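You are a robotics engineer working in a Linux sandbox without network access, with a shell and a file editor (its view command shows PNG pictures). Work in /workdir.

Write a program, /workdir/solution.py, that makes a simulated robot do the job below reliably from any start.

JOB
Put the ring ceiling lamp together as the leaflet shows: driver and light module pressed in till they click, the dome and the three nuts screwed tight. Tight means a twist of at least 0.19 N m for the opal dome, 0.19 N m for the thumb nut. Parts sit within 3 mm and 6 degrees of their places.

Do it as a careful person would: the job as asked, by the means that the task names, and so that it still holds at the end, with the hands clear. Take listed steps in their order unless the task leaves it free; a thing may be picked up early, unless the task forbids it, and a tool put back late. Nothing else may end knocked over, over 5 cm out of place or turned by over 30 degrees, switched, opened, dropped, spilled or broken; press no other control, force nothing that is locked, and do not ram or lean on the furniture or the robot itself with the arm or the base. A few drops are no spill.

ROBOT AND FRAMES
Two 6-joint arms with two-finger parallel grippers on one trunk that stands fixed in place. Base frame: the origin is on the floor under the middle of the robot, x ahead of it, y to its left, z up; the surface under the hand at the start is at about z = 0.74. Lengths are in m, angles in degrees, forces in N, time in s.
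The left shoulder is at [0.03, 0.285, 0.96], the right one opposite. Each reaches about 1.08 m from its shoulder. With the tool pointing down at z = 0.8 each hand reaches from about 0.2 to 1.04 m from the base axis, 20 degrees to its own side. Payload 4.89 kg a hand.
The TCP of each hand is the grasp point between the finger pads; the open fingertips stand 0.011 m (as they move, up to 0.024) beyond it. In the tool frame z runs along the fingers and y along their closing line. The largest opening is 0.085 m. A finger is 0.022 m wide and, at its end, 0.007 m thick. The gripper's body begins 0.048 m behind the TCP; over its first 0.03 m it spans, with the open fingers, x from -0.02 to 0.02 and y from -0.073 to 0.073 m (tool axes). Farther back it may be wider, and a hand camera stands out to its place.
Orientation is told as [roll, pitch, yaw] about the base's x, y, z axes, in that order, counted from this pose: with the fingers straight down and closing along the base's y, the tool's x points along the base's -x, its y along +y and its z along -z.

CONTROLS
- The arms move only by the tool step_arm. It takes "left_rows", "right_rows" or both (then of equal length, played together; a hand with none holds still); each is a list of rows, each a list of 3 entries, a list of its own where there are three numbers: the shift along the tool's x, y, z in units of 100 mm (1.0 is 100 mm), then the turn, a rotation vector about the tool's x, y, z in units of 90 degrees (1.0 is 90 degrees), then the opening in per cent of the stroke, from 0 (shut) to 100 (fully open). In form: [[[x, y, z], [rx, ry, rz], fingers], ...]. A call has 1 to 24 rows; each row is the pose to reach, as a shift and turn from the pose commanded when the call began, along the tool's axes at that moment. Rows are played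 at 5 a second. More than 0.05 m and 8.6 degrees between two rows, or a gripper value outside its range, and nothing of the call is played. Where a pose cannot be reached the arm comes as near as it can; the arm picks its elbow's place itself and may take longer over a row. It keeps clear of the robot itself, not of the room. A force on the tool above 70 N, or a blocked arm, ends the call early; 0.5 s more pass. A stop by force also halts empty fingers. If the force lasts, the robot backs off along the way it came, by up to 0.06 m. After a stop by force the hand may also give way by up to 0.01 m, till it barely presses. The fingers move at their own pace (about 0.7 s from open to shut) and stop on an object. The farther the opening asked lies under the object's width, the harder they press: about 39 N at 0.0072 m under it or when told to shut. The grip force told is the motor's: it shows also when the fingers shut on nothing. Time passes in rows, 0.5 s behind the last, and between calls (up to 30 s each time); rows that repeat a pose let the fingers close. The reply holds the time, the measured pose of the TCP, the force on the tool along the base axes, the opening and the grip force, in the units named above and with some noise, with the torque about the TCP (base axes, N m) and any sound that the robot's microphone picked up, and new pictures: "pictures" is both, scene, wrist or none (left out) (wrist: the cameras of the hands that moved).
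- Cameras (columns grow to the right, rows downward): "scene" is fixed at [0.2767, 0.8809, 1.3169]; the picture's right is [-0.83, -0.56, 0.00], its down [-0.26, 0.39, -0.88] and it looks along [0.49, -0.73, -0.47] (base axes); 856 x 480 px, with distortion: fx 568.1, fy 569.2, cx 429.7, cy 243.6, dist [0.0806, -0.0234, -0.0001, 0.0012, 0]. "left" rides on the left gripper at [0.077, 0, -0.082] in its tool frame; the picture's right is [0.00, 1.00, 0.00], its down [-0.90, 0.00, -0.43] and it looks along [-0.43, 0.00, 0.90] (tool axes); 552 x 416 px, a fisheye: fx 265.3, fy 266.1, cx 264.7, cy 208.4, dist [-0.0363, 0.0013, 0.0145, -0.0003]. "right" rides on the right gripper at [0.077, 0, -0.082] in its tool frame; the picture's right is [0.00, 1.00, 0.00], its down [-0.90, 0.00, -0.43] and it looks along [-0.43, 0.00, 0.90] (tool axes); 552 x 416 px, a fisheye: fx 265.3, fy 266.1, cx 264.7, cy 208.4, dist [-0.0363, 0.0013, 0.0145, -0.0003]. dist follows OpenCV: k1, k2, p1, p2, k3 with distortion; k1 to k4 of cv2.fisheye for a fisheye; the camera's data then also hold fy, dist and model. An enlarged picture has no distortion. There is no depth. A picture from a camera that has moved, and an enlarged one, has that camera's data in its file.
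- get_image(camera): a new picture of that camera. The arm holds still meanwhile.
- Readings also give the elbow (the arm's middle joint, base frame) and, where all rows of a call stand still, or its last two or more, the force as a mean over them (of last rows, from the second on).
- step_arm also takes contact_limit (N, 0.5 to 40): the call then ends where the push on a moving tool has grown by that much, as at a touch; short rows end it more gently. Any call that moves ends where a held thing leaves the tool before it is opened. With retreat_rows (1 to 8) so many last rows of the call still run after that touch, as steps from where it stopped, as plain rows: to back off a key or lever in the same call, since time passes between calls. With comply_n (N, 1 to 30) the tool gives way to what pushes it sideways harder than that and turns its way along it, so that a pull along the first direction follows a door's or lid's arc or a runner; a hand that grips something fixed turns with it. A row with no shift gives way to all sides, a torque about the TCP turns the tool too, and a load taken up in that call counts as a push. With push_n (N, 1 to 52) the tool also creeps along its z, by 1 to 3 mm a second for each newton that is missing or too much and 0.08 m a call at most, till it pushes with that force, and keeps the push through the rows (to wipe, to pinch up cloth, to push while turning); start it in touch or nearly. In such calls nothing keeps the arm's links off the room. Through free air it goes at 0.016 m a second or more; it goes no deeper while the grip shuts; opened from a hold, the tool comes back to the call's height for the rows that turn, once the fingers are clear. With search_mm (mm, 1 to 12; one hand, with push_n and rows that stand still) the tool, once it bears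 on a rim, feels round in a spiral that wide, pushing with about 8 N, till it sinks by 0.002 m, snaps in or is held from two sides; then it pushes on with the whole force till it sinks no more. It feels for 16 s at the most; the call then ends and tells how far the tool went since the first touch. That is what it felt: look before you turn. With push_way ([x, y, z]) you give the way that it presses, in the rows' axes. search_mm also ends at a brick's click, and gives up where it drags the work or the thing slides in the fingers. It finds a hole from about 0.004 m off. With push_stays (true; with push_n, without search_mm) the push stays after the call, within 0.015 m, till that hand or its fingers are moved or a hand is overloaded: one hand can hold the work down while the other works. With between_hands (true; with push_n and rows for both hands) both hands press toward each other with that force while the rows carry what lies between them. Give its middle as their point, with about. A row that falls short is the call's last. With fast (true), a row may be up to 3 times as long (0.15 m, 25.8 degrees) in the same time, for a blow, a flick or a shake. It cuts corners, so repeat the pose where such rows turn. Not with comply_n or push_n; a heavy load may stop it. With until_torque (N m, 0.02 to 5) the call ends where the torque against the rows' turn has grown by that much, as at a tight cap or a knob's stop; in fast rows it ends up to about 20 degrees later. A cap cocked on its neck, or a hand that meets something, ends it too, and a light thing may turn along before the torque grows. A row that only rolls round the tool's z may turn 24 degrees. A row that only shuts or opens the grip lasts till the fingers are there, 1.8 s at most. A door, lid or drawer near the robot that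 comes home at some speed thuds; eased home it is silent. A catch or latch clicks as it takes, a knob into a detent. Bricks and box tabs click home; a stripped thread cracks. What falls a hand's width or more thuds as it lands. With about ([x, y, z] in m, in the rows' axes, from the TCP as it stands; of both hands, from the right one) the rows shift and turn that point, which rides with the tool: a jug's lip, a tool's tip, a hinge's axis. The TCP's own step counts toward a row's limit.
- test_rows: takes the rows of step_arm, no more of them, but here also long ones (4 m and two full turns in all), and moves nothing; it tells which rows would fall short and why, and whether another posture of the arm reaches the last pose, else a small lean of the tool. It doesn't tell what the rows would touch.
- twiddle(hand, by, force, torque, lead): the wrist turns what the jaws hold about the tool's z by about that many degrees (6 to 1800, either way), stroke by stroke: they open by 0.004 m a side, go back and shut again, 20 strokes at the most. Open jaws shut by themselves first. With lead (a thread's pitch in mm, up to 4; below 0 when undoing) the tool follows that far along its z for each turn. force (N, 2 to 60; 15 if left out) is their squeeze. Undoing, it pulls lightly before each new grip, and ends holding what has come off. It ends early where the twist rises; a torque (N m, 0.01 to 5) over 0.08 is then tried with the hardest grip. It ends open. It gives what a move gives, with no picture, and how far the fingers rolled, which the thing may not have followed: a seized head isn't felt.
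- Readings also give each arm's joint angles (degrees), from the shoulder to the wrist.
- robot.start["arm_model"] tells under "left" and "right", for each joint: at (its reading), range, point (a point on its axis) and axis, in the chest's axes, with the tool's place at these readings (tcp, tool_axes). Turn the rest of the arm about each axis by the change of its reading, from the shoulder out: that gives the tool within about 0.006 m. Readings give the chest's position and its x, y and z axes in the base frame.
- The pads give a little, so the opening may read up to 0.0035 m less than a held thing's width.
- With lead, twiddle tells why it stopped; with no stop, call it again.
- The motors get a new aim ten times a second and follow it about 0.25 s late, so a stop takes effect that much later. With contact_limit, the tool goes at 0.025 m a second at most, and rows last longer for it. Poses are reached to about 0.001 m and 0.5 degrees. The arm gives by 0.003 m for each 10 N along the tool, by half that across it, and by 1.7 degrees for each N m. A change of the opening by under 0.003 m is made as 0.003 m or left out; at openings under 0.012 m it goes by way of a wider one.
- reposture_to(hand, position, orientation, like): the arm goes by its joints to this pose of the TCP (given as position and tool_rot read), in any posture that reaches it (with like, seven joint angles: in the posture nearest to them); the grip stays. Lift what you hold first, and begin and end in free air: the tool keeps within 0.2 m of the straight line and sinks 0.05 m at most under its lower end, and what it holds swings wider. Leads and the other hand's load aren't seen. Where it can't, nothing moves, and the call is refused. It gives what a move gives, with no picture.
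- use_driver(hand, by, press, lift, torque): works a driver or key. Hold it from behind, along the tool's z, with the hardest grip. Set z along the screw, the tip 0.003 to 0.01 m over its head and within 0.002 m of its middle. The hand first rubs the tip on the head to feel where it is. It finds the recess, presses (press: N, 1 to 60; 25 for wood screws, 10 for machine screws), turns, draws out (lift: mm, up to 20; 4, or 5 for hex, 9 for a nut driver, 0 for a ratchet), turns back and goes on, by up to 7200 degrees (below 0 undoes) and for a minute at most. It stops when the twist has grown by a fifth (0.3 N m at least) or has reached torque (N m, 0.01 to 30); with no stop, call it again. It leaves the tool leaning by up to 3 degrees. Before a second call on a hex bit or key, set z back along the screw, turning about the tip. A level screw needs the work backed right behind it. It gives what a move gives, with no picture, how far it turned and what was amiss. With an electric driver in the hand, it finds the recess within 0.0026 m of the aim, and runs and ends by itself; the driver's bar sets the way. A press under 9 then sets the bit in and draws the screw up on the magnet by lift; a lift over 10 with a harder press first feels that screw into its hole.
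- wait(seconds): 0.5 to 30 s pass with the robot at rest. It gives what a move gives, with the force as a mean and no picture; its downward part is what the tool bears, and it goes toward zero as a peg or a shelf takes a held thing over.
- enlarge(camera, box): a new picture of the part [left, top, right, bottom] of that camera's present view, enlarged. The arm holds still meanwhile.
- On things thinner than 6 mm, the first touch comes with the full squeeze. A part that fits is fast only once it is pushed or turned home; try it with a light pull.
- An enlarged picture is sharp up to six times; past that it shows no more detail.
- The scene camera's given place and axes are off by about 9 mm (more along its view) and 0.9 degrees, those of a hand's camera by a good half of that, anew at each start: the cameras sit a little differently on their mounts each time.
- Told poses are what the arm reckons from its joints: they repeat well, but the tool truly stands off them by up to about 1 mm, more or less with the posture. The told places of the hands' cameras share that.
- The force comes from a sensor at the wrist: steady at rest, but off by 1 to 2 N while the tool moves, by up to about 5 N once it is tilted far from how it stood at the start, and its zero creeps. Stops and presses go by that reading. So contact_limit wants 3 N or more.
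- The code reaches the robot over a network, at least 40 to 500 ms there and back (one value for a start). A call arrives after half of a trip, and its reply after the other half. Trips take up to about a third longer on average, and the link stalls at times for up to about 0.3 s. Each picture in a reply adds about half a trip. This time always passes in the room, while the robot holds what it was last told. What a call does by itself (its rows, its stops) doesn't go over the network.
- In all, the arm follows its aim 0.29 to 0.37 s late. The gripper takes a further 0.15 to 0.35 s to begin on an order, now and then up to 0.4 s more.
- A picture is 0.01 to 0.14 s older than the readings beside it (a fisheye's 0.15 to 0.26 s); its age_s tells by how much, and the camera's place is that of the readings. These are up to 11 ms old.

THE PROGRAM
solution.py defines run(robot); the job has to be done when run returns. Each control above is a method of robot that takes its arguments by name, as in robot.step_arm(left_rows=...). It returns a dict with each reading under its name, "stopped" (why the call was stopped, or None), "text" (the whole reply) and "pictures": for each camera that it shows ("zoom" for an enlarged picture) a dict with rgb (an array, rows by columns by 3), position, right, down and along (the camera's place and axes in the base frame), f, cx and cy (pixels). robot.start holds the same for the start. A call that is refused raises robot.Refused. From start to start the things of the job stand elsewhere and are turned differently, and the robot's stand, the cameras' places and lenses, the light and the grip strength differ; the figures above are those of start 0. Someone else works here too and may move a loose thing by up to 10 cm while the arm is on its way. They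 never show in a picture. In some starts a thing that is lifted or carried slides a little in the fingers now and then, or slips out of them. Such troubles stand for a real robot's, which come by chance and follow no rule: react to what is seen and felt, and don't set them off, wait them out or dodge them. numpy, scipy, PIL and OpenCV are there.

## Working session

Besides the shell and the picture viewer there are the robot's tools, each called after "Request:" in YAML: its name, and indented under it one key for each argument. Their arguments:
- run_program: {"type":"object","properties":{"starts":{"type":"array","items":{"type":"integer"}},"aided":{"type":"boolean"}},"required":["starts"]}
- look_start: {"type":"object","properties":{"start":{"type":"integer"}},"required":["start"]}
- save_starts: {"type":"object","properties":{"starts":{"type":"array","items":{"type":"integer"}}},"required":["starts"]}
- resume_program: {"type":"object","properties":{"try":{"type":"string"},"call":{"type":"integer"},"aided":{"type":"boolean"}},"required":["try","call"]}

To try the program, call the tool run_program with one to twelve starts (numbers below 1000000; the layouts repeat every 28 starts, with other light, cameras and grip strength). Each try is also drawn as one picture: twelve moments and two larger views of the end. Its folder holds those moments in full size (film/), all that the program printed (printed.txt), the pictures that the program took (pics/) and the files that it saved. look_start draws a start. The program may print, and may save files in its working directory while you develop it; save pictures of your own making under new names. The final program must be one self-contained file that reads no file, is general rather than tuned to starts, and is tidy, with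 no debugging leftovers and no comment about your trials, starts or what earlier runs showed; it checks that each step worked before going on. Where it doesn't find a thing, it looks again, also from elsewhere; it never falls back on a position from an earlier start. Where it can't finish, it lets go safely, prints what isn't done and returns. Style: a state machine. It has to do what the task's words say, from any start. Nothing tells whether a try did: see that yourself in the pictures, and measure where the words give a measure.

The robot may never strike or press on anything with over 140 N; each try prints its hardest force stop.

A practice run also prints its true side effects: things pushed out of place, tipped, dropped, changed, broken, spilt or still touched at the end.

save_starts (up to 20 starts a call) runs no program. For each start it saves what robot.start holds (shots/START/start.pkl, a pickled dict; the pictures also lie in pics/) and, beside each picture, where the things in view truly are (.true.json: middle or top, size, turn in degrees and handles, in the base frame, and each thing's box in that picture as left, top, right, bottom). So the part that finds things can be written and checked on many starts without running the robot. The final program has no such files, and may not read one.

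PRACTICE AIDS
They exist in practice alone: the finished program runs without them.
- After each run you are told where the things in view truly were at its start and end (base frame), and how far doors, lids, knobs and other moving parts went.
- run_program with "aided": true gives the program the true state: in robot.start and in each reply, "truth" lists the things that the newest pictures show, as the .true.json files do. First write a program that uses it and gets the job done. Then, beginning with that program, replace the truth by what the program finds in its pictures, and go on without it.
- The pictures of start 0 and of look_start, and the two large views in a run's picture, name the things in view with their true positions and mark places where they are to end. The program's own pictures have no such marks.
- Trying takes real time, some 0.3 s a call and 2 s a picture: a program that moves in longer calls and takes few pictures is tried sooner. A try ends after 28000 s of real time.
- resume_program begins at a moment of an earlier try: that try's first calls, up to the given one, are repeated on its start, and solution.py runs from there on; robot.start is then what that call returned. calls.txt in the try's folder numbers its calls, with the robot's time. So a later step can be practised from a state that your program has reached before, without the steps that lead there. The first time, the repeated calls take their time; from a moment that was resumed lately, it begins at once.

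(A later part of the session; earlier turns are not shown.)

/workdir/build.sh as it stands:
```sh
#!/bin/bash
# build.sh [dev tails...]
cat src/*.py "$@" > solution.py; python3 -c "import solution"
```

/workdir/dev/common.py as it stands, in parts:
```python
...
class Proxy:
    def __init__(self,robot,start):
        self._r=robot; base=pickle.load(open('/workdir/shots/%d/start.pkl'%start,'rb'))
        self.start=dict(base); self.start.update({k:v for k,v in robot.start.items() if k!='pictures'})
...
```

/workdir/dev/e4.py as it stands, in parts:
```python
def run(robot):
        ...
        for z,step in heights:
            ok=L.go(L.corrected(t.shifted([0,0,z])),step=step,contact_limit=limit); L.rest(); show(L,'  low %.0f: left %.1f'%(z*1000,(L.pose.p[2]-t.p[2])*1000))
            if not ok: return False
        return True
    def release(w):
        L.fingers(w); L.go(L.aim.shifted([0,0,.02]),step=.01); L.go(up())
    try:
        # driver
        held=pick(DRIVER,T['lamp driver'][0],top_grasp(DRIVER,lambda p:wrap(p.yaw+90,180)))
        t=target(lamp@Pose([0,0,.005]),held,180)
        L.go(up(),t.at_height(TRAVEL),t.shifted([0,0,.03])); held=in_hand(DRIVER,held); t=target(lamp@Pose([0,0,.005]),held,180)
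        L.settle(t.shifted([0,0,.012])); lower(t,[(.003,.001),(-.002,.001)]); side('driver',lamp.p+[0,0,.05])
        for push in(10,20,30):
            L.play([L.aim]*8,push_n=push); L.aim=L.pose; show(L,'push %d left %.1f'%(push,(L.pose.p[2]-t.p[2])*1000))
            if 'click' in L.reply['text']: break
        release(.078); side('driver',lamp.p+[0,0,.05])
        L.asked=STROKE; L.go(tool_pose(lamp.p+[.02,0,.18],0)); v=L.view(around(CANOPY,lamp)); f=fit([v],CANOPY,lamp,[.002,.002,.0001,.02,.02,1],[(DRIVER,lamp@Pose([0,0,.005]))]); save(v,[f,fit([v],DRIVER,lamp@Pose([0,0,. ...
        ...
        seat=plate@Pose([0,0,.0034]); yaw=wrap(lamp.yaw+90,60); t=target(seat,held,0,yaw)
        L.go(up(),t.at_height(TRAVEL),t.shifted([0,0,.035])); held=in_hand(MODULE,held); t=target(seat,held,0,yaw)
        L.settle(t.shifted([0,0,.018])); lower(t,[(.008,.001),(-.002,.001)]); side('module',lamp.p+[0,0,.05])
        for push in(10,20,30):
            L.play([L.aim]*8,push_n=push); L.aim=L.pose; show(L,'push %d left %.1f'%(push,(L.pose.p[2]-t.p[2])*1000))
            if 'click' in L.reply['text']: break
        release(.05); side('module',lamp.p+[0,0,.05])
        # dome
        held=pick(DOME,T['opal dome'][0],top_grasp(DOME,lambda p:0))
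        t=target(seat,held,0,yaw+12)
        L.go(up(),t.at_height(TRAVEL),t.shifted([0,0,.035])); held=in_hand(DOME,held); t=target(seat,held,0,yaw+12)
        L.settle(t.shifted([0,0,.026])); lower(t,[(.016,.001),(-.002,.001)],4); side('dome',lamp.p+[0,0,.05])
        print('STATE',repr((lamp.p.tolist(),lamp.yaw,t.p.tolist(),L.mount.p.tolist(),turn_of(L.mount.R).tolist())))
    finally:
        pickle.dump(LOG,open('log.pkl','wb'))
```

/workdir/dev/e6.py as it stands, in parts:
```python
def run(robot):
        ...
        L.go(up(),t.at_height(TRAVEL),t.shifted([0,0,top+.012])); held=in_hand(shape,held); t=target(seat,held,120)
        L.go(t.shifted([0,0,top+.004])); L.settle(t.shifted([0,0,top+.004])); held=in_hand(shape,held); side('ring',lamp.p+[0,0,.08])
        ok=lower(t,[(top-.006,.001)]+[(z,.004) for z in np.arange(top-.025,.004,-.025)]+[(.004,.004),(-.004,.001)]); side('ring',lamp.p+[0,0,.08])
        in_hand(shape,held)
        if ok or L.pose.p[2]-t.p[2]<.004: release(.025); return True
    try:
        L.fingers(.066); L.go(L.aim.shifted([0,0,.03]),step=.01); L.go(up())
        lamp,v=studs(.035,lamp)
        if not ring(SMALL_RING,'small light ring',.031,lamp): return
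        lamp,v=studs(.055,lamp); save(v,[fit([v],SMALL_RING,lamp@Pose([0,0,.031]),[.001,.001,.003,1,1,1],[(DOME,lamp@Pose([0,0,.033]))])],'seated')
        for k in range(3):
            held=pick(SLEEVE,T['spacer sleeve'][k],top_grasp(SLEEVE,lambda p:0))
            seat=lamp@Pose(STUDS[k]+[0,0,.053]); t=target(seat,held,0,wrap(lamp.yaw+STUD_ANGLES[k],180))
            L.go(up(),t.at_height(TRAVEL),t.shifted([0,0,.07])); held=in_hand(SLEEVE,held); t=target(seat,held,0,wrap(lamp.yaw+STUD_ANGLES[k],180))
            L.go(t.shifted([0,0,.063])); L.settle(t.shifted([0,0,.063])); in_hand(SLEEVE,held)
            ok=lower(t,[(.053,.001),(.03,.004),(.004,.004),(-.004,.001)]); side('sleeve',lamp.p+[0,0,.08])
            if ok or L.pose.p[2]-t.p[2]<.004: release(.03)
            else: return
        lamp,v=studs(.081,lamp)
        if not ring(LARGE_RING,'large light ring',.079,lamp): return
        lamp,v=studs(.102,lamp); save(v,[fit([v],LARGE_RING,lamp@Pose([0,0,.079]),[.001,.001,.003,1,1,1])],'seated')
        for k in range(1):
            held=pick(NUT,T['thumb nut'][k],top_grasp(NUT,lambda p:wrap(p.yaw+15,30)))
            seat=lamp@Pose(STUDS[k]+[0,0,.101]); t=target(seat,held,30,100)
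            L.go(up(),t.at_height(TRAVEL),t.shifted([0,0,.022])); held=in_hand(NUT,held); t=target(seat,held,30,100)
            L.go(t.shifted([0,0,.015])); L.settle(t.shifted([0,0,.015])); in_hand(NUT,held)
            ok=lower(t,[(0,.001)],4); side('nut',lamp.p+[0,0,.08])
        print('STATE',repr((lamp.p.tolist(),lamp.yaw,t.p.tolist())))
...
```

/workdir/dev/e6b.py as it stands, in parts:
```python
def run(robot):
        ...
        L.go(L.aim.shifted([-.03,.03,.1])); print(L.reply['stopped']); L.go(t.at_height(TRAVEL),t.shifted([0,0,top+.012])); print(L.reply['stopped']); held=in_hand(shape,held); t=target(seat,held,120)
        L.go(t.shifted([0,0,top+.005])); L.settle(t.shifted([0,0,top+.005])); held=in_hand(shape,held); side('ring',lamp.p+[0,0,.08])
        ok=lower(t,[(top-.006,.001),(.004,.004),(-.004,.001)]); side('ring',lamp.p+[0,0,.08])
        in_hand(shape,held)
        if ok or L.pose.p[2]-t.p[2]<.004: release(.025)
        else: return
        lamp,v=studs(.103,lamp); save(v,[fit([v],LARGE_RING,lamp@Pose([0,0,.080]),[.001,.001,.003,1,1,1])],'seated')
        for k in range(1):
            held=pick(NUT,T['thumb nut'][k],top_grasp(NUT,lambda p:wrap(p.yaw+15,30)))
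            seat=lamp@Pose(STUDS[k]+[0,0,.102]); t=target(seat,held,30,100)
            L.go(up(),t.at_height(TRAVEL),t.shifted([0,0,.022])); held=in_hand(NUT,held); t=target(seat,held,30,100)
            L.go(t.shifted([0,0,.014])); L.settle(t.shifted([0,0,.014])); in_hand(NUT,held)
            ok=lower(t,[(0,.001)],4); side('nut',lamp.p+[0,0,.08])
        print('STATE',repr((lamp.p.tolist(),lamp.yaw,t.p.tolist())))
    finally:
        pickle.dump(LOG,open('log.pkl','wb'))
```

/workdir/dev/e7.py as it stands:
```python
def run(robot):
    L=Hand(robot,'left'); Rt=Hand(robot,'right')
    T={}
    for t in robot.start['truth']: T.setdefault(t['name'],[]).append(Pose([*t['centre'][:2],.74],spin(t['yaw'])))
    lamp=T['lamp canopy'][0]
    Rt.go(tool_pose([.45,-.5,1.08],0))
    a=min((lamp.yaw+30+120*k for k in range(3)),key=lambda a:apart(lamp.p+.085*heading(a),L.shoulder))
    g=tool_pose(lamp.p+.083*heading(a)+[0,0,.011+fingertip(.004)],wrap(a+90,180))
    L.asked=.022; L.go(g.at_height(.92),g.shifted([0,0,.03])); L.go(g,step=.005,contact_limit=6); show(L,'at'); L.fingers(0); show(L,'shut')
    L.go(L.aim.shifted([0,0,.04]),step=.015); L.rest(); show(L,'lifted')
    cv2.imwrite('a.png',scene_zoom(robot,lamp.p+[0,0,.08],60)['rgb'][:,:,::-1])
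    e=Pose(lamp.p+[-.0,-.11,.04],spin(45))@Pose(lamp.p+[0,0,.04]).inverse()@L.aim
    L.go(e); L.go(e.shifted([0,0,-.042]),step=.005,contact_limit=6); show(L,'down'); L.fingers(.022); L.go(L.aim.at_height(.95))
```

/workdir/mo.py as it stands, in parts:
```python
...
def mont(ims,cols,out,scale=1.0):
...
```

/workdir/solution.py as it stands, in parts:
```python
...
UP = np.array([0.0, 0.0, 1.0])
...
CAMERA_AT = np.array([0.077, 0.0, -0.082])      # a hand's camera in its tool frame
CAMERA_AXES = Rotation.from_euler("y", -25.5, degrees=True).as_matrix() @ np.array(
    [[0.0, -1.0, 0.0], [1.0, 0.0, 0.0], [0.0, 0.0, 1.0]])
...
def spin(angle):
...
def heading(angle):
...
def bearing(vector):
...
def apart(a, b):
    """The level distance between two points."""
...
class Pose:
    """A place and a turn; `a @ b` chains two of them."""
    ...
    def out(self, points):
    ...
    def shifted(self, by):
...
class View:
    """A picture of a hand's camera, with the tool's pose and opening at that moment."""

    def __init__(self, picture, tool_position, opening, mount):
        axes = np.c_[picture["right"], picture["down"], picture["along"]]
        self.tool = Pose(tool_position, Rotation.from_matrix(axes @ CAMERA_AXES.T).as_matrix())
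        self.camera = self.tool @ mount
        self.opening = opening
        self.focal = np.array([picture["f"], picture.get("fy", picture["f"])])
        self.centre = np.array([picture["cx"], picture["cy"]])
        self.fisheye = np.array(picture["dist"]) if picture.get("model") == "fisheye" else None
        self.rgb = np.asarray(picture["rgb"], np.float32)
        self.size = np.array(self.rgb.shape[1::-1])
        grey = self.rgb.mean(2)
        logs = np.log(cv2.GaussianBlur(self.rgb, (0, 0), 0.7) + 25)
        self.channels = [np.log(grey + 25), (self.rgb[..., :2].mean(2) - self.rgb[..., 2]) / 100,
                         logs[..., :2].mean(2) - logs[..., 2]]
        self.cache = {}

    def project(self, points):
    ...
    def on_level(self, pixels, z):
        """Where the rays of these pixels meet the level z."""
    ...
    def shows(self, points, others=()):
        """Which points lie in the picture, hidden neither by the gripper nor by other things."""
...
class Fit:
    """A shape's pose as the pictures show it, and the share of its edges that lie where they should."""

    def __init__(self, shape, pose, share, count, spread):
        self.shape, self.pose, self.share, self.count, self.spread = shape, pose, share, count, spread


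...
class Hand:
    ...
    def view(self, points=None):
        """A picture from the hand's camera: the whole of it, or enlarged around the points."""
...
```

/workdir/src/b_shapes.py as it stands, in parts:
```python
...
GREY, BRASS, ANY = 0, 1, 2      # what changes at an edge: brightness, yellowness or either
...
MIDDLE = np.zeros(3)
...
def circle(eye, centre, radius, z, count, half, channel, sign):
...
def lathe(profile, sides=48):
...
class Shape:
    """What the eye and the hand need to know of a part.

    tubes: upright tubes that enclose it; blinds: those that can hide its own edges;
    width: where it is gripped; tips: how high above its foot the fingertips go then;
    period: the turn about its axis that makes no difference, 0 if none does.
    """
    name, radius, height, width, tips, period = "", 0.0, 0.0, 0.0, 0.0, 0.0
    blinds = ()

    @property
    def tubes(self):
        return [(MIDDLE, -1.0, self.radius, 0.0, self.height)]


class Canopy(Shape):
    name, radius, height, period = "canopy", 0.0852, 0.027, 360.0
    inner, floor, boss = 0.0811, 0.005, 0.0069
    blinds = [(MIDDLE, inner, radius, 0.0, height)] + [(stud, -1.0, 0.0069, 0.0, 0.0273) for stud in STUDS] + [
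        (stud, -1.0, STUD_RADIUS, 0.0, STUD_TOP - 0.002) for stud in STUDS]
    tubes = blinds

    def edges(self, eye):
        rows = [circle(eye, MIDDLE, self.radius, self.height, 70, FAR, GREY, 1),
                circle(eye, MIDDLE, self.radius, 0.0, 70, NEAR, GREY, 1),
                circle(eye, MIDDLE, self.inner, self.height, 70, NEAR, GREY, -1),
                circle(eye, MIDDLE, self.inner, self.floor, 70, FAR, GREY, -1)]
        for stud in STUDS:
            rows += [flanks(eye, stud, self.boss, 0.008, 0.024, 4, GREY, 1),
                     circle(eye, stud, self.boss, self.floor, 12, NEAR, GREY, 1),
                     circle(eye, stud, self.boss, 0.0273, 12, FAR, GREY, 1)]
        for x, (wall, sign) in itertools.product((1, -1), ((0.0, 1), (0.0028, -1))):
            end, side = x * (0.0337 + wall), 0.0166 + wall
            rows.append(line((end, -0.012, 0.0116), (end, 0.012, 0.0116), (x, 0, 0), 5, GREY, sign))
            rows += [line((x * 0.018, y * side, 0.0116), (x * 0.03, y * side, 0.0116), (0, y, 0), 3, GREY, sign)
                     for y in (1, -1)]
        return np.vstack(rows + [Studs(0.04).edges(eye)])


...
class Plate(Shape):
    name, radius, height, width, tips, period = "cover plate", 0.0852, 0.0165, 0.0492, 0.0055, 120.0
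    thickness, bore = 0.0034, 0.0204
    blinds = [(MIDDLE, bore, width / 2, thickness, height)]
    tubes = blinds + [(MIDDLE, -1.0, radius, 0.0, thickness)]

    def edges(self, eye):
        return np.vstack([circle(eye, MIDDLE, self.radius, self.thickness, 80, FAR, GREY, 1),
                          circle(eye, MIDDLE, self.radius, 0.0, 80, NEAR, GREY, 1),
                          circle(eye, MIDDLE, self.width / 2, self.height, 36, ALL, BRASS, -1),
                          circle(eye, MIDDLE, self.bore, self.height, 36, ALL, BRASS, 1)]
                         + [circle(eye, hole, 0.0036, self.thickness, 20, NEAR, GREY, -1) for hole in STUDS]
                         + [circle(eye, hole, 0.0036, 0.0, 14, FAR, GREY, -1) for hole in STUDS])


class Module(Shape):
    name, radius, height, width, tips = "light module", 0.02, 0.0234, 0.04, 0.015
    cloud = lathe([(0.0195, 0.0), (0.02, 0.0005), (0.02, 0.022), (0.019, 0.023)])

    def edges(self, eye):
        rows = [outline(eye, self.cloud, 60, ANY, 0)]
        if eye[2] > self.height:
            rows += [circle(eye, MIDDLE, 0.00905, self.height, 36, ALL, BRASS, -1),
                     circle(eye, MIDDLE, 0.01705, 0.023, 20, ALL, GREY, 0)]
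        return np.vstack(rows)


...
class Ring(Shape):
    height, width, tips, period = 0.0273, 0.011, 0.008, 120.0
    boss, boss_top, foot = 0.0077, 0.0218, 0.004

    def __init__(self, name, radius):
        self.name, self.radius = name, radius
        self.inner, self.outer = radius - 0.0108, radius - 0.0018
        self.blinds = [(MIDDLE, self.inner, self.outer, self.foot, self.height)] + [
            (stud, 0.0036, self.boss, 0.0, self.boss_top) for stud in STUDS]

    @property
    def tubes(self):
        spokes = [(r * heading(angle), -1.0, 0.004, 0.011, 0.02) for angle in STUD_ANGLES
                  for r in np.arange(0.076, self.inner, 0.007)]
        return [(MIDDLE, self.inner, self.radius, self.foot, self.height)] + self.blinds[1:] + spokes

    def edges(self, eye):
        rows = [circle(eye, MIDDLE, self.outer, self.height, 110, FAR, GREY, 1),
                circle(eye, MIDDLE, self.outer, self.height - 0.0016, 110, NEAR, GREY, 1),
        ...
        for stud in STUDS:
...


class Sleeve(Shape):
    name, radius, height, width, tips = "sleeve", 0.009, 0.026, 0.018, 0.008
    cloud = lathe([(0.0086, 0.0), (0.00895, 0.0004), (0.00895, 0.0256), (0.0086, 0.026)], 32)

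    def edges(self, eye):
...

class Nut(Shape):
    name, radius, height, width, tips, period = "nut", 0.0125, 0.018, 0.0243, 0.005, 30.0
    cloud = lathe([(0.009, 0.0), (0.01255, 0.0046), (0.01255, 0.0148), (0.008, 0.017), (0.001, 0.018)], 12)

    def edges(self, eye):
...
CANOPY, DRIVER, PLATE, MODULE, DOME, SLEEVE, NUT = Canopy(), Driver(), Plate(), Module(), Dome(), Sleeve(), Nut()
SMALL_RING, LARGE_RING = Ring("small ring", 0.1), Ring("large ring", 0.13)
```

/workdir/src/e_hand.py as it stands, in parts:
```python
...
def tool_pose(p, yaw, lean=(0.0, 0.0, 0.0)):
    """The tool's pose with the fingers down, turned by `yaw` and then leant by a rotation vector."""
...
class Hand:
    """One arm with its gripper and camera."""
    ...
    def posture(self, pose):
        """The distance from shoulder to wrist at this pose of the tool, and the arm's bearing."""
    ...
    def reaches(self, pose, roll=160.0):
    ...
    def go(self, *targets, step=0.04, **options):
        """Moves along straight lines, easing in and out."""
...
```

View /workdir/v/m.png

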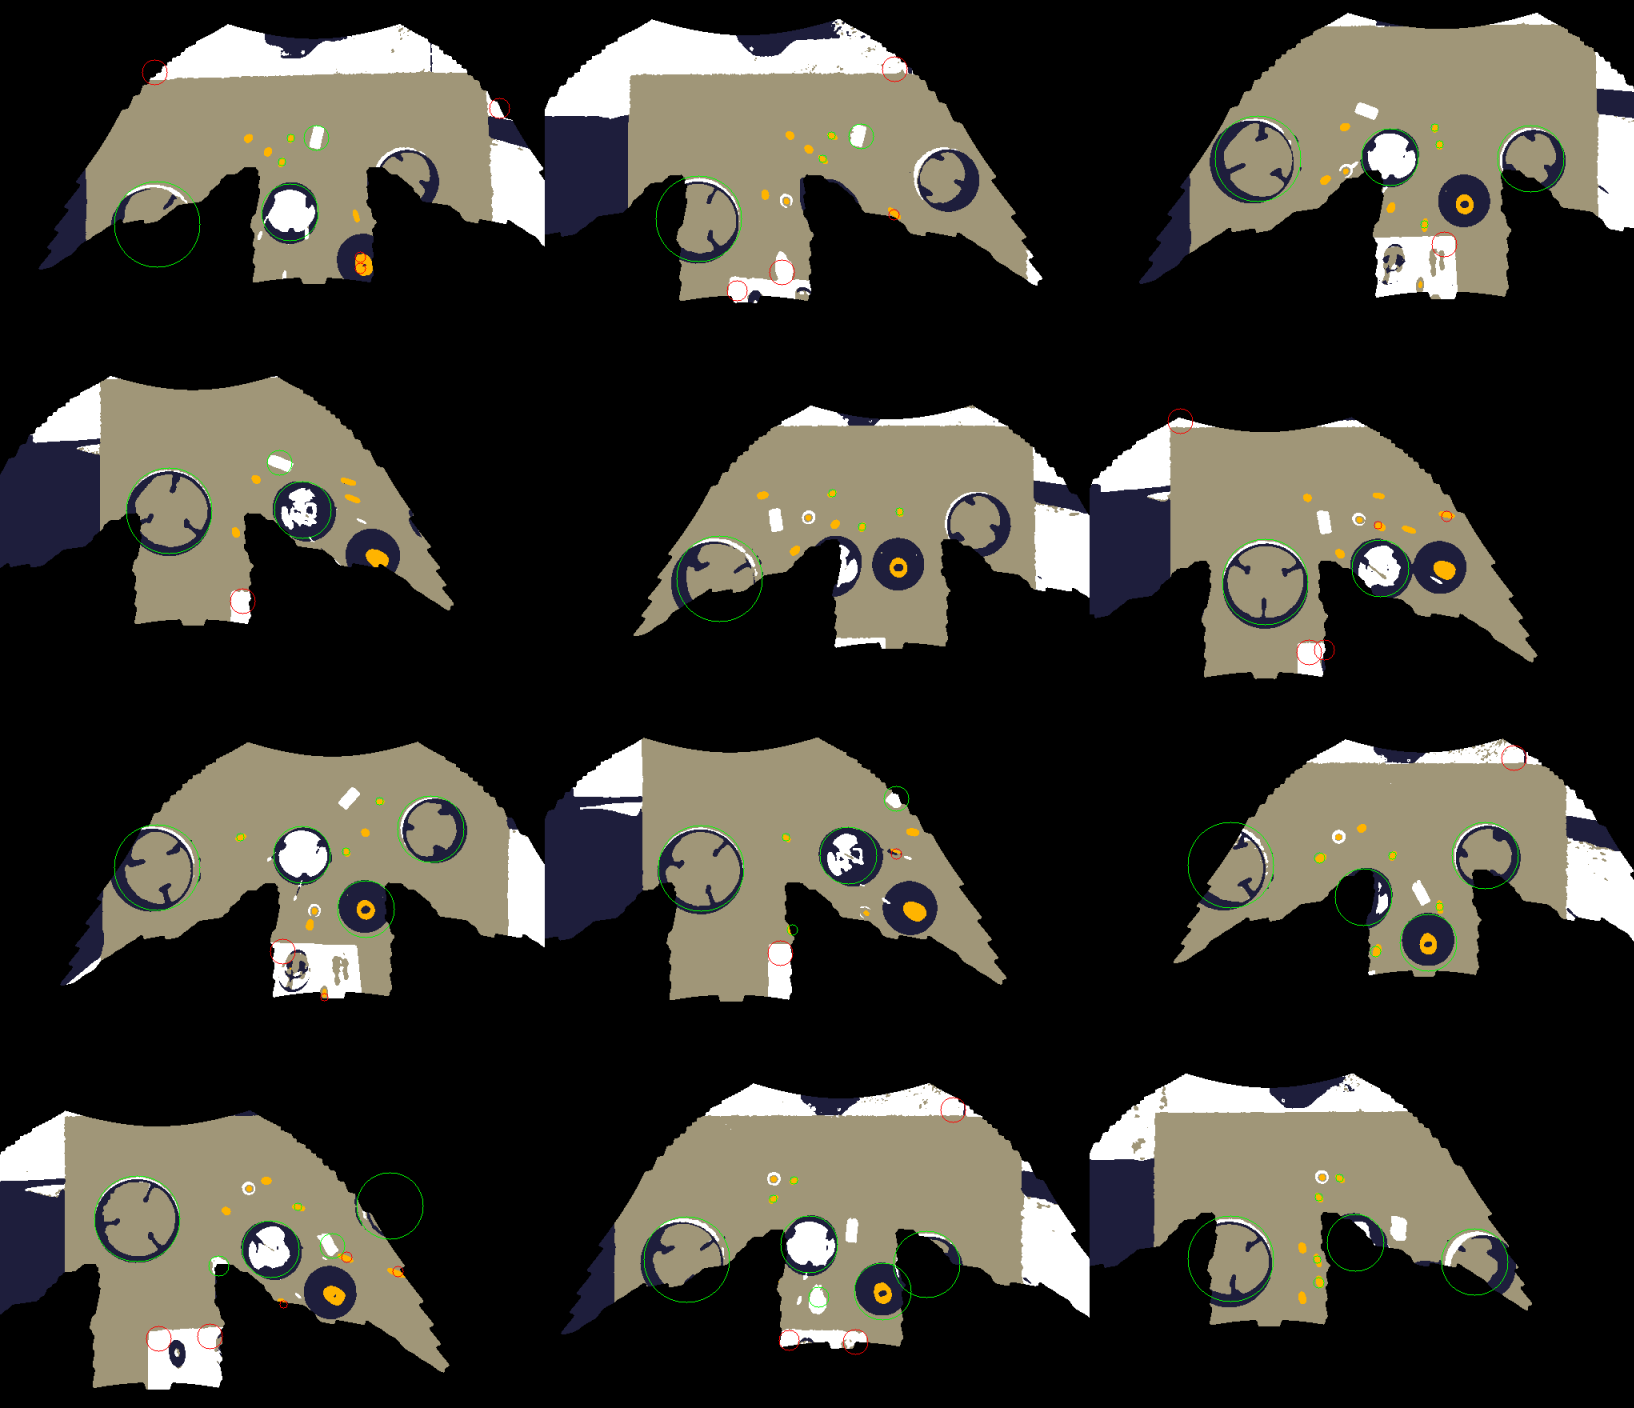

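```bash
cd /workdir && cat > src/d_find.py <<'EOF'

# ---------------------------------------------------------------------------------------------
# Finding things on the table
# ---------------------------------------------------------------------------------------------

CELL = 0.0025
GRID = np.dstack(np.meshgrid(np.arange(0.2, 1.3, CELL), np.arange(-0.8, 0.9, CELL), [0.0], indexing="ij"))


def cells_of(points):
    """The grid's (column, row) of these points, as OpenCV draws them."""
    return ((np.asarray(points)[..., :2] - GRID[0, 0, :2]) / CELL)[..., ::-1]


def hull_mask(points):
    hull = cv2.convexHull(np.round(16 * cells_of(points)).astype(np.int32))
    return cv2.fillConvexPoly(np.zeros(GRID.shape[:2], np.uint8), hull, 1, shift=4) > 0


def ring_mean(mask, inner, outer):
    """For each cell, the mask's mean over a ring around it."""
    line_up = np.arange(-int(outer / CELL), int(outer / CELL) + 1) * CELL
    radius = np.hypot(line_up[:, None], line_up)
    kernel = ((radius >= inner) & (radius <= outer)).astype(np.float32)
    return cv2.filter2D(mask.astype(np.float32), -1, kernel / kernel.sum(), borderType=cv2.BORDER_CONSTANT)


class Thing:
    """A part on the table. Its shape and turn are a guess until a close look has made them `sure`."""

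    def __init__(self, shape, pose, quality, sure=False):
        self.shape, self.pose, self.quality, self.sure = shape, pose, quality, sure

    def __iter__(self):
        return iter((self.shape, self.pose))


class Chart:
    """A picture as a map of the table: which cells are in sight, and which dark, brass, white or bare."""

    def __init__(self, view, table):
        self.view, self.table, self.level = view, table, table + 0.012
        coarse = np.dstack(np.meshgrid(np.arange(1.5, view.size[0], 4), np.arange(1.5, view.size[1], 4)))
        clear = view.shows(view.on_level(coarse, self.level).reshape(-1, 3)).reshape(coarse.shape[:2])
        clear = cv2.resize(ndimage.binary_erosion(clear).astype(np.float32), tuple(view.size.tolist()))
        logs = np.log(cv2.GaussianBlur(view.rgb, (0, 0), 0.9) + 8)
        grey, hue = logs.mean(2), logs[..., :2].mean(2) - logs[..., 2]
        grey -= np.percentile(grey[clear > 0.5], 70)
        hue -= np.percentile(hue[(clear > 0.5) & (np.abs(grey) < 0.25)], 62)
        pixels = view.project(GRID + self.level * UP).astype(np.float32)
        clear, grey, hue = (cv2.remap(image, pixels, None, cv2.INTER_LINEAR) for image in (clear, grey, hue))
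        self.seen = clear > 0.5
        self.brass = self.seen & (hue > 0.3)
        self.dark = self.seen & (grey < -0.62) & ~self.brass
        self.white = self.seen & ~self.dark & ~self.brass & ((hue < -0.032) | (grey > 0.22))
        self.bare = self.seen & ~(self.dark | self.brass | self.white)
        self.top = hull_mask(GRID[ndimage.binary_erosion(self.bare, iterations=6)]) if self.bare.sum() > 4000 else self.bare

    def cast(self, points, z=None):
        """The points as the camera sees them against the level z, which is the chart's own if left out."""
        eye = self.view.camera.p
        return eye + (points - eye) * ((z or self.level) - eye[2]) / (points[..., 2:] - eye[2])

    def shadow(self, shape, pose):
        """The cells that the thing's tubes cover."""
        mask = np.zeros(GRID.shape[:2], bool)
        for centre, inner, outer, low, high in shape.tubes:
            ends = [self.cast(pose.out(centre + lathe([(inner, z)], 24))) for z in (low, high)]
            hole = hull_mask(ends[0]) & hull_mask(ends[1]) if inner > 0.03 else False
            mask |= hull_mask(self.cast(pose.out(centre + lathe([(outer, low), (outer, high)], 24)))) & np.logical_not(hole)
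        return mask

    def lacks(self, shape, pose):
        """Whether the table is plainly bare where the thing should be."""
        radius = shape.radius - 0.006 if shape.radius > 0.05 else 0.004
        points = pose.out(lathe([(radius, shape.face)], 24))
        columns, rows = np.clip(np.round(cells_of(self.cast(points))).astype(int), 0, np.array(GRID.shape[1::-1]) - 1).T
        filled = ndimage.binary_dilation(self.seen & ~self.bare, iterations=2)
        return np.mean(self.seen[rows, columns] & ~filled[rows, columns]) > 0.4

    def wheel(self, shape, free):
        """The canopy, the plate or a ring, if the free cells show it."""
        radius = shape.radius * (self.view.camera.p[2] - self.level) / (self.view.camera.p[2] - self.table - shape.face)

        def share(mask, inner, outer):
            return ring_mean(mask & free, inner, outer) / np.maximum(ring_mean(self.seen & free, inner, outer), 0.6)

        rim, around = share(~self.bare & self.seen, radius - 0.009, radius - 0.003), share(self.bare, radius + 0.016, radius + 0.024)
        if shape is PLATE:
            inside = np.minimum(share(self.dark, 0.045, 0.075), 3 * share(self.brass, 0.0, 0.035))
        elif shape is CANOPY:
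            inside = share(~self.bare & self.seen, 0.0, 0.075) - 8 * share(self.brass, 0.0, 0.05)
        else:
            inside = share(self.bare, radius - 0.05, radius - 0.03) + 0.25
        dark = share(self.dark, radius - 0.012, radius)
        score = np.minimum(np.minimum(rim, inside), np.minimum(around + 0.3, dark + 0.45)) + 0.3 * (rim + around + dark)
        if np.max(score * self.top) < 1.35:
            return []
        best = np.unravel_index(np.argmax(score * self.top), score.shape)
        place = self.cast(GRID[best] + self.level * UP, self.table + shape.face) - shape.face * UP
        return [Thing(shape, Pose(place), score[best] - np.linalg.norm(place - self.view.camera.p))]

    def blobs(self, shapes, free):
        """The small things among the free cells, each with the shape whose outline suits it best."""
        things = []
        white = ndimage.binary_opening(ndimage.binary_fill_holes(ndimage.binary_closing(self.white & free)), iterations=2)
        white &= free
        for colour, mask in ((GREY, white), (BRASS, self.brass & free & ~white)):
            labels, _ = ndimage.label(mask & self.top)
            for label in np.flatnonzero(np.bincount(labels.ravel()) * CELL ** 2 > (0.0006, 0.00015)[colour])[1:]:
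                blob = labels == label
                border = ndimage.binary_dilation(blob, iterations=5) & ~ndimage.binary_dilation(blob, iterations=2)
                if blob.sum() * CELL ** 2 < 0.008 and self.bare[border].mean() > 0.45:
                    guesses = [self.outline(shape, angle, blob) for shape in shapes if shape.colour == colour
                               for angle in (range(0, 180, 15) if shape is DRIVER else [0])]
                    things += sorted(guesses, key=lambda thing: thing.quality)[-1:]
        return things

    def outline(self, shape, angle, blob):
        """The shape put where the blob is; its quality tells how well the two cover each other."""
        middle = GRID[blob].mean(0)
        pose = Pose(middle + self.table * UP, spin(angle))
        for _ in range(2):
            mask = hull_mask(self.cast(pose.out(shape.cloud)))
            pose = pose.shifted(middle - GRID[mask].mean(0)) if mask.any() else pose
        mask = hull_mask(self.cast(pose.out(shape.cloud)))
        spotted = shape.colour == GREY and self.brass[blob].any()
        cover = np.sum(mask & blob) / np.sum(mask | blob) - 0.3 * (spotted != (shape is MODULE))
        return Thing(shape, pose, cover - np.linalg.norm(pose.p - self.view.camera.p))

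    def things(self, shapes, known=()):
        """The things of these shapes that the chart shows, besides the known ones."""
        free = np.ones(GRID.shape[:2], bool)
        for shape, pose in known:
            free &= ~ndimage.binary_dilation(self.shadow(shape, pose), iterations=2)
        wheels = [thing for shape in shapes if shape.radius > 0.05 for thing in self.wheel(shape, free)]
        for shape, pose in wheels:
            if shape in (CANOPY, PLATE):
                free &= ~hull_mask(self.cast(pose.out(lathe([(shape.radius, 0.0), (shape.radius, shape.height)]))))
        return wheels + self.blobs([shape for shape in shapes if shape.radius < 0.05], free)
EOF
python3 - <<'EOF'
s=open('src/b_shapes.py').read()
s=s.replace('''    blinds = ()

    @property
    def tubes(self):
        return [(MIDDLE, -1.0, self.radius, 0.0, self.height)]
''','''    colour, face, blinds = GREY, 0.012, ()

    @property
    def tubes(self):
        return [(MIDDLE, -1.0, self.radius, 0.0, self.height)]
''')
s=s.replace('''    inner, floor, boss = 0.0811, 0.005, 0.0069''','''    inner, floor, boss, face = 0.0811, 0.005, 0.0069, 0.014''')
s=s.replace('''    thickness, bore = 0.0034, 0.0204''','''    thickness, bore, face = 0.0034, 0.0204, 0.002''')
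s=s.replace('''    boss, boss_top, foot = 0.0077, 0.0218, 0.004''','''    boss, boss_top, foot, face = 0.0077, 0.0218, 0.004, 0.018''')
s=s.replace('''"sleeve", 0.009, 0.026, 0.018, 0.008
''','''"sleeve", 0.009, 0.026, 0.018, 0.008
    colour = BRASS
''').replace('''0.0243, 0.005, 30.0
''','''0.0243, 0.005, 30.0
    colour = BRASS
''')
open('src/b_shapes.py','w').write(s)
EOF
./build.sh && cat > t.py <<'EOF'
from solution import *
import pickle,json,time,sys,collections
from mo import mont
NAMES={'canopy':'lamp canopy','driver':'lamp driver','cover plate':'cover plate','light module':'light module','dome':'opal dome','small ring':'small light ring','large ring':'large light ring','sleeve':'spacer sleeve','nut':'thumb nut'}
ims=[]; C=collections.Counter(); E=collections.defaultdict(list); tt=0; bad=[]
ALLS=[CANOPY,DRIVER,PLATE,MODULE,DOME,SLEEVE,NUT,SMALL_RING,LARGE_RING]
for s in map(int,sys.argv[1:]):
  for c in('left','right'):
    st=pickle.load(open('shots/%d/start.pkl'%s,'rb')); T=json.load(open('shots/%d/pics/000_scene.true.json'%s))['things']
    v=View(st['pictures'][c],st[c+'_position'],.085,Pose(CAMERA_AT,CAMERA_AXES))
    t0=time.time(); ch=Chart(v,.74); fs=ch.things(ALLS); tt+=time.time()-t0
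    im=np.zeros(ch.seen.shape+(3,),np.uint8); im[ch.bare]=(120,150,160); im[ch.dark]=(60,30,30); im[ch.white]=255; im[ch.brass]=(0,180,255)
    used=set(); flag=False
    for f in fs:
        d,k=min((apart(t['centre'],f.pose.p),k) for k,t in enumerate(T)); t=T[k]
        ok=d<.03 and t['name']==NAMES[f.shape.name]
        if d<.03: used.add(k)
        if ok: E[f.shape.name].append(d)
        else: bad.append('%d%s %s>%s q%.2f'%(s,c[0],t['name'].split()[-1] if d<.03 else 'none',f.shape.name.split()[-1],f.quality)); flag|=d>.03
        cv2.circle(im,(int((f.pose.p[1]+.8)/CELL),int((f.pose.p[0]-.2)/CELL)),int(f.shape.radius/CELL)+2,(0,255,0) if ok else (0,0,255),1)
    for k,t in enumerate(T):
        if k not in used and t['name']!='leaflet':
            r=t['size'][0]/2+.015; vis=v.shows(np.array(t['centre'])+lathe([(r,0)],12)).mean()
            if vis>.9: bad.append('%d%s MISS %s'%(s,c[0],t['name'].split()[-1])); flag=True; cv2.drawMarker(im,(int((t['centre'][1]+.8)/CELL),int((t['centre'][0]-.2)/CELL)),(255,0,0),cv2.MARKER_SQUARE,24)
    if flag: cv2.putText(im,'%d%s'%(s,c),(5,20),0,.7,(255,255,255)); ims.append(im)
print('time',tt/len(sys.argv[1:])/2,{k:(len(e),round(np.median(e)*1000),round(max(e)*1000)) for k,e in E.items()}); print('; '.join(bad))
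mont(ims[:9],3,'v/m.png',.8)
EOF
python3 t.py 0 1 2 3 4 5 6 7 8 9 10 11 12 13
```

```text
time 0.6538264921733311 {'canopy': (26, 7, 17), 'cover plate': (25, 9, 21), 'small ring': (16, 9, 17), 'driver': (25, 7, 14), 'sleeve': (68, 6, 22), 'nut': (48, 5, 18), 'large ring': (25, 8, 29), 'light module': (15, 6, 24)}
0l none>driver q-0.29; 0l none>driver q-0.51; 0l nut>sleeve q0.25; 0l sleeve>nut q0.01; 0r none>driver q-0.50; 0r nut>sleeve q0.32; 0r nut>sleeve q0.23; 0r nut>sleeve q0.14; 0r MISS module; 0r MISS dome; 1l module>nut q-0.38; 1r none>dome q0.10; 1r nut>sleeve q0.28; 2l none>driver q-0.46; 2l none>driver q-0.50; 2r none>dome q-0.04; 2r nut>sleeve q0.41; 2r sleeve>nut q-0.09; 2r MISS module; 3l none>driver q-0.44; 3l nut>sleeve q0.42; 3l MISS module; 3r module>nut q-0.55; 3r MISS sleeve; 4l none>driver q-0.48; 4r dome>driver q-0.26; 4r nut>sleeve q0.17; 4r nut>sleeve q0.26; 4r sleeve>nut q-0.32; 5l none>ring q0.46; 5l none>driver q-0.43; 5l dome>driver q0.11; 5l none>driver q-0.56; 5r none>driver q-0.51; 6l none>driver q-0.36; 6r MISS module; 7l nut>sleeve q0.39; 7r none>driver q-0.48; 7r module>nut q-0.43; 8l dome>driver q0.09; 8l nut>sleeve q0.36; 8l MISS module; 8r sleeve>nut q0.08; 8r sleeve>nut q-0.07; 8r sleeve>nut q-0.10; 9l none>ring q1.09; 9l none>driver q-0.45; 9l none>driver q-0.35; 9l nut>sleeve q0.39; 9r nut>sleeve q0.38; 10l none>driver q-0.41; 10l none>dome q-0.02; 10l nut>sleeve q0.34; 10r none>ring q0.79; 10r none>driver q-0.45; 10r nut>sleeve q0.34; 10r MISS dome; 11l dome>driver q-0.32; 11r none>driver q-0.68; 11r dome>driver q-0.02; 11r nut>sleeve q0.34; 12l none>driver q-0.09; 12l none>driver q-0.15; 12r nut>sleeve q0.30; 12r module>sleeve q-0.40; 13l none>driver q-0.36; 13l nut>sleeve q0.32; 13r none>driver q-0.28; 13r none>driver q-0.21; 13r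 none>driver q-0.60; 13r dome>driver q0.08; 13r nut>sleeve q0.29; 13r MISS module
```

View /workdir/v/m.png

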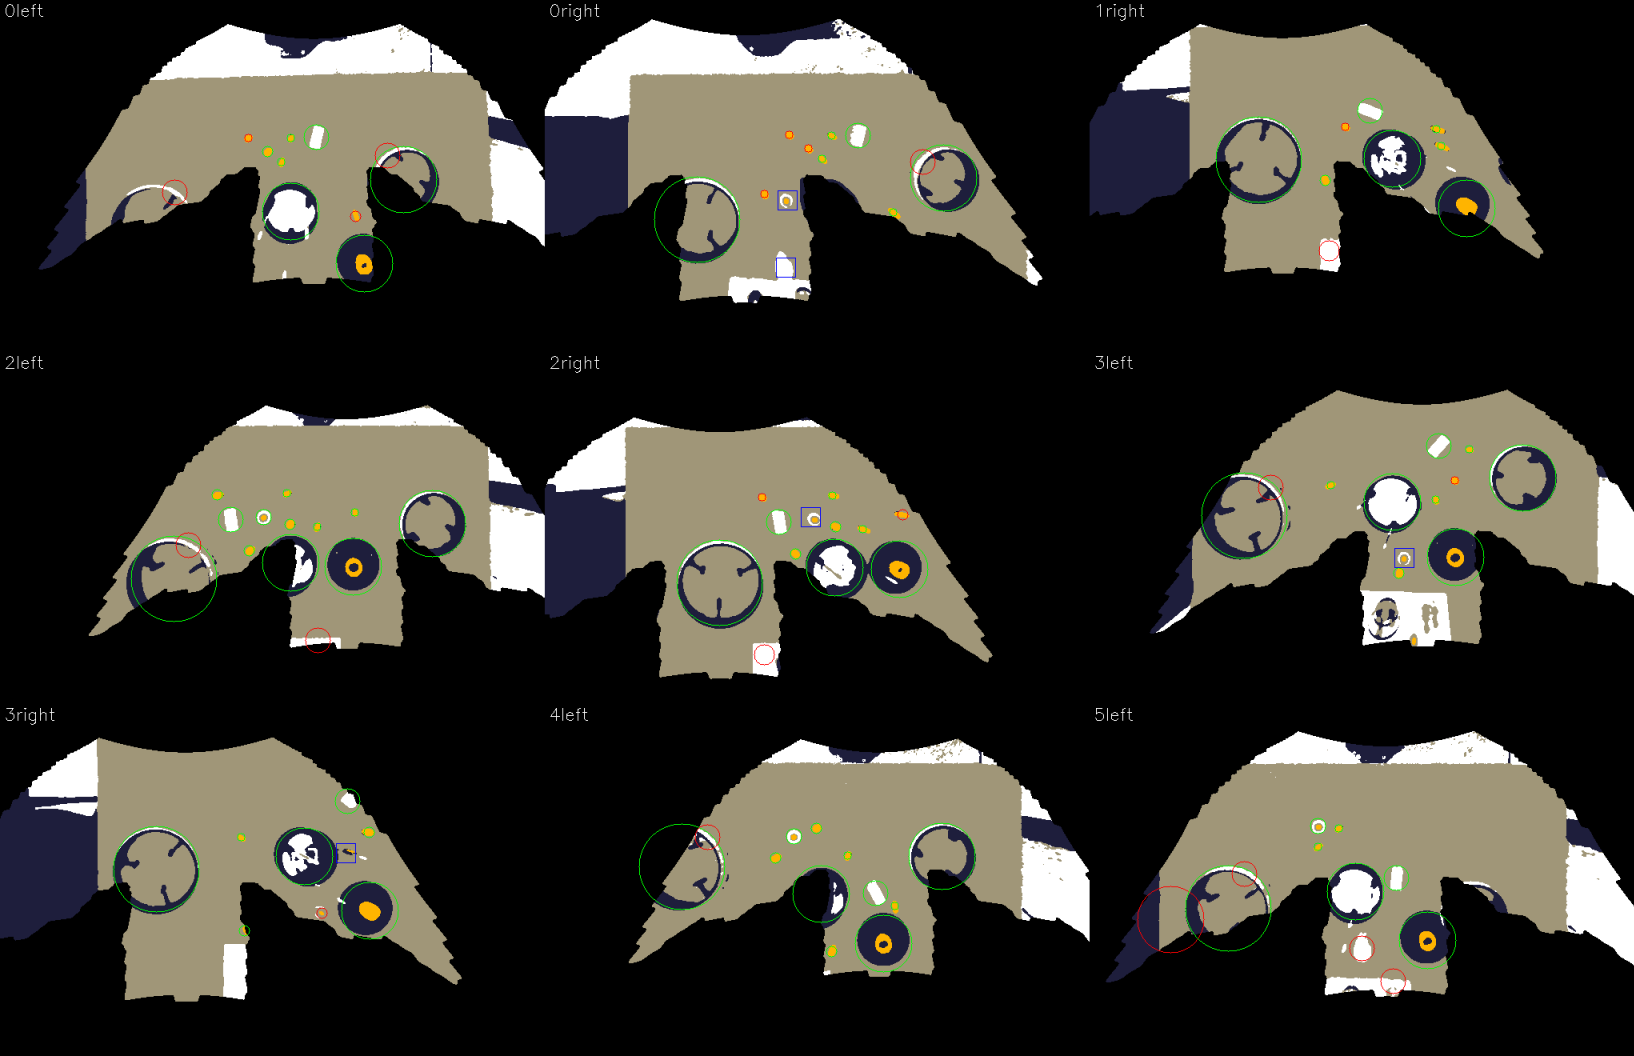

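```bash
cd /workdir && cat > dev/e8.py <<'EOF'
def run(robot):
    L=Hand(robot,'left'); Rt=Hand(robot,'right'); T=robot.start['truth']; out=[]
    def keep(h,tag,pts=None):
        v=h.view(pts); v.rgb=v.rgb.astype(np.uint8); d=dict(v.__dict__); d.pop('channels'); d.pop('cache'); d['tool']=(v.tool.p,v.tool.R); d['camera']=(v.camera.p,v.camera.R); out.append((tag,d))
    Rt.go(tool_pose([.4,-.6,1.08],0))
    def facing(h,p,lean):
        a=bearing(np.array(p)-h.shoulder); return tool_pose(p,a,-lean*heading(a+90))
    for p,lean in(((.55,.42,1.08),0),((.82,.36,1.03),10),((.8,.03,1.03),12),((.6,-.12,1.05),8)):
        t=facing(L,p,lean); ok=L.go(t); print(L.reaches(t),ok,round(L.posture(t)[0],3),end=' '); keep(L,'survey')
    for t in T:
        if t['name'] in('opal dome','light module','thumb nut'):
            p=np.array([*t['centre'][:2],.91]); pose=next((q for q in(facing(L,p,l) for l in(0,10,20,30)) if L.reaches(q)),None)
            if pose is not None:
                ok=L.go(pose); print(int(ok),round(L.posture(pose)[0],3),end=' '); keep(L,'hover'); keep(L,'zoom',lathe([(.04,.74),(.04,.78)],8)+[*p[:2],0])
    pickle.dump((T,out),open('views.pkl','wb'))
EOF
./build.sh dev/common.py dev/e8.py
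```

```text
(no output)
```

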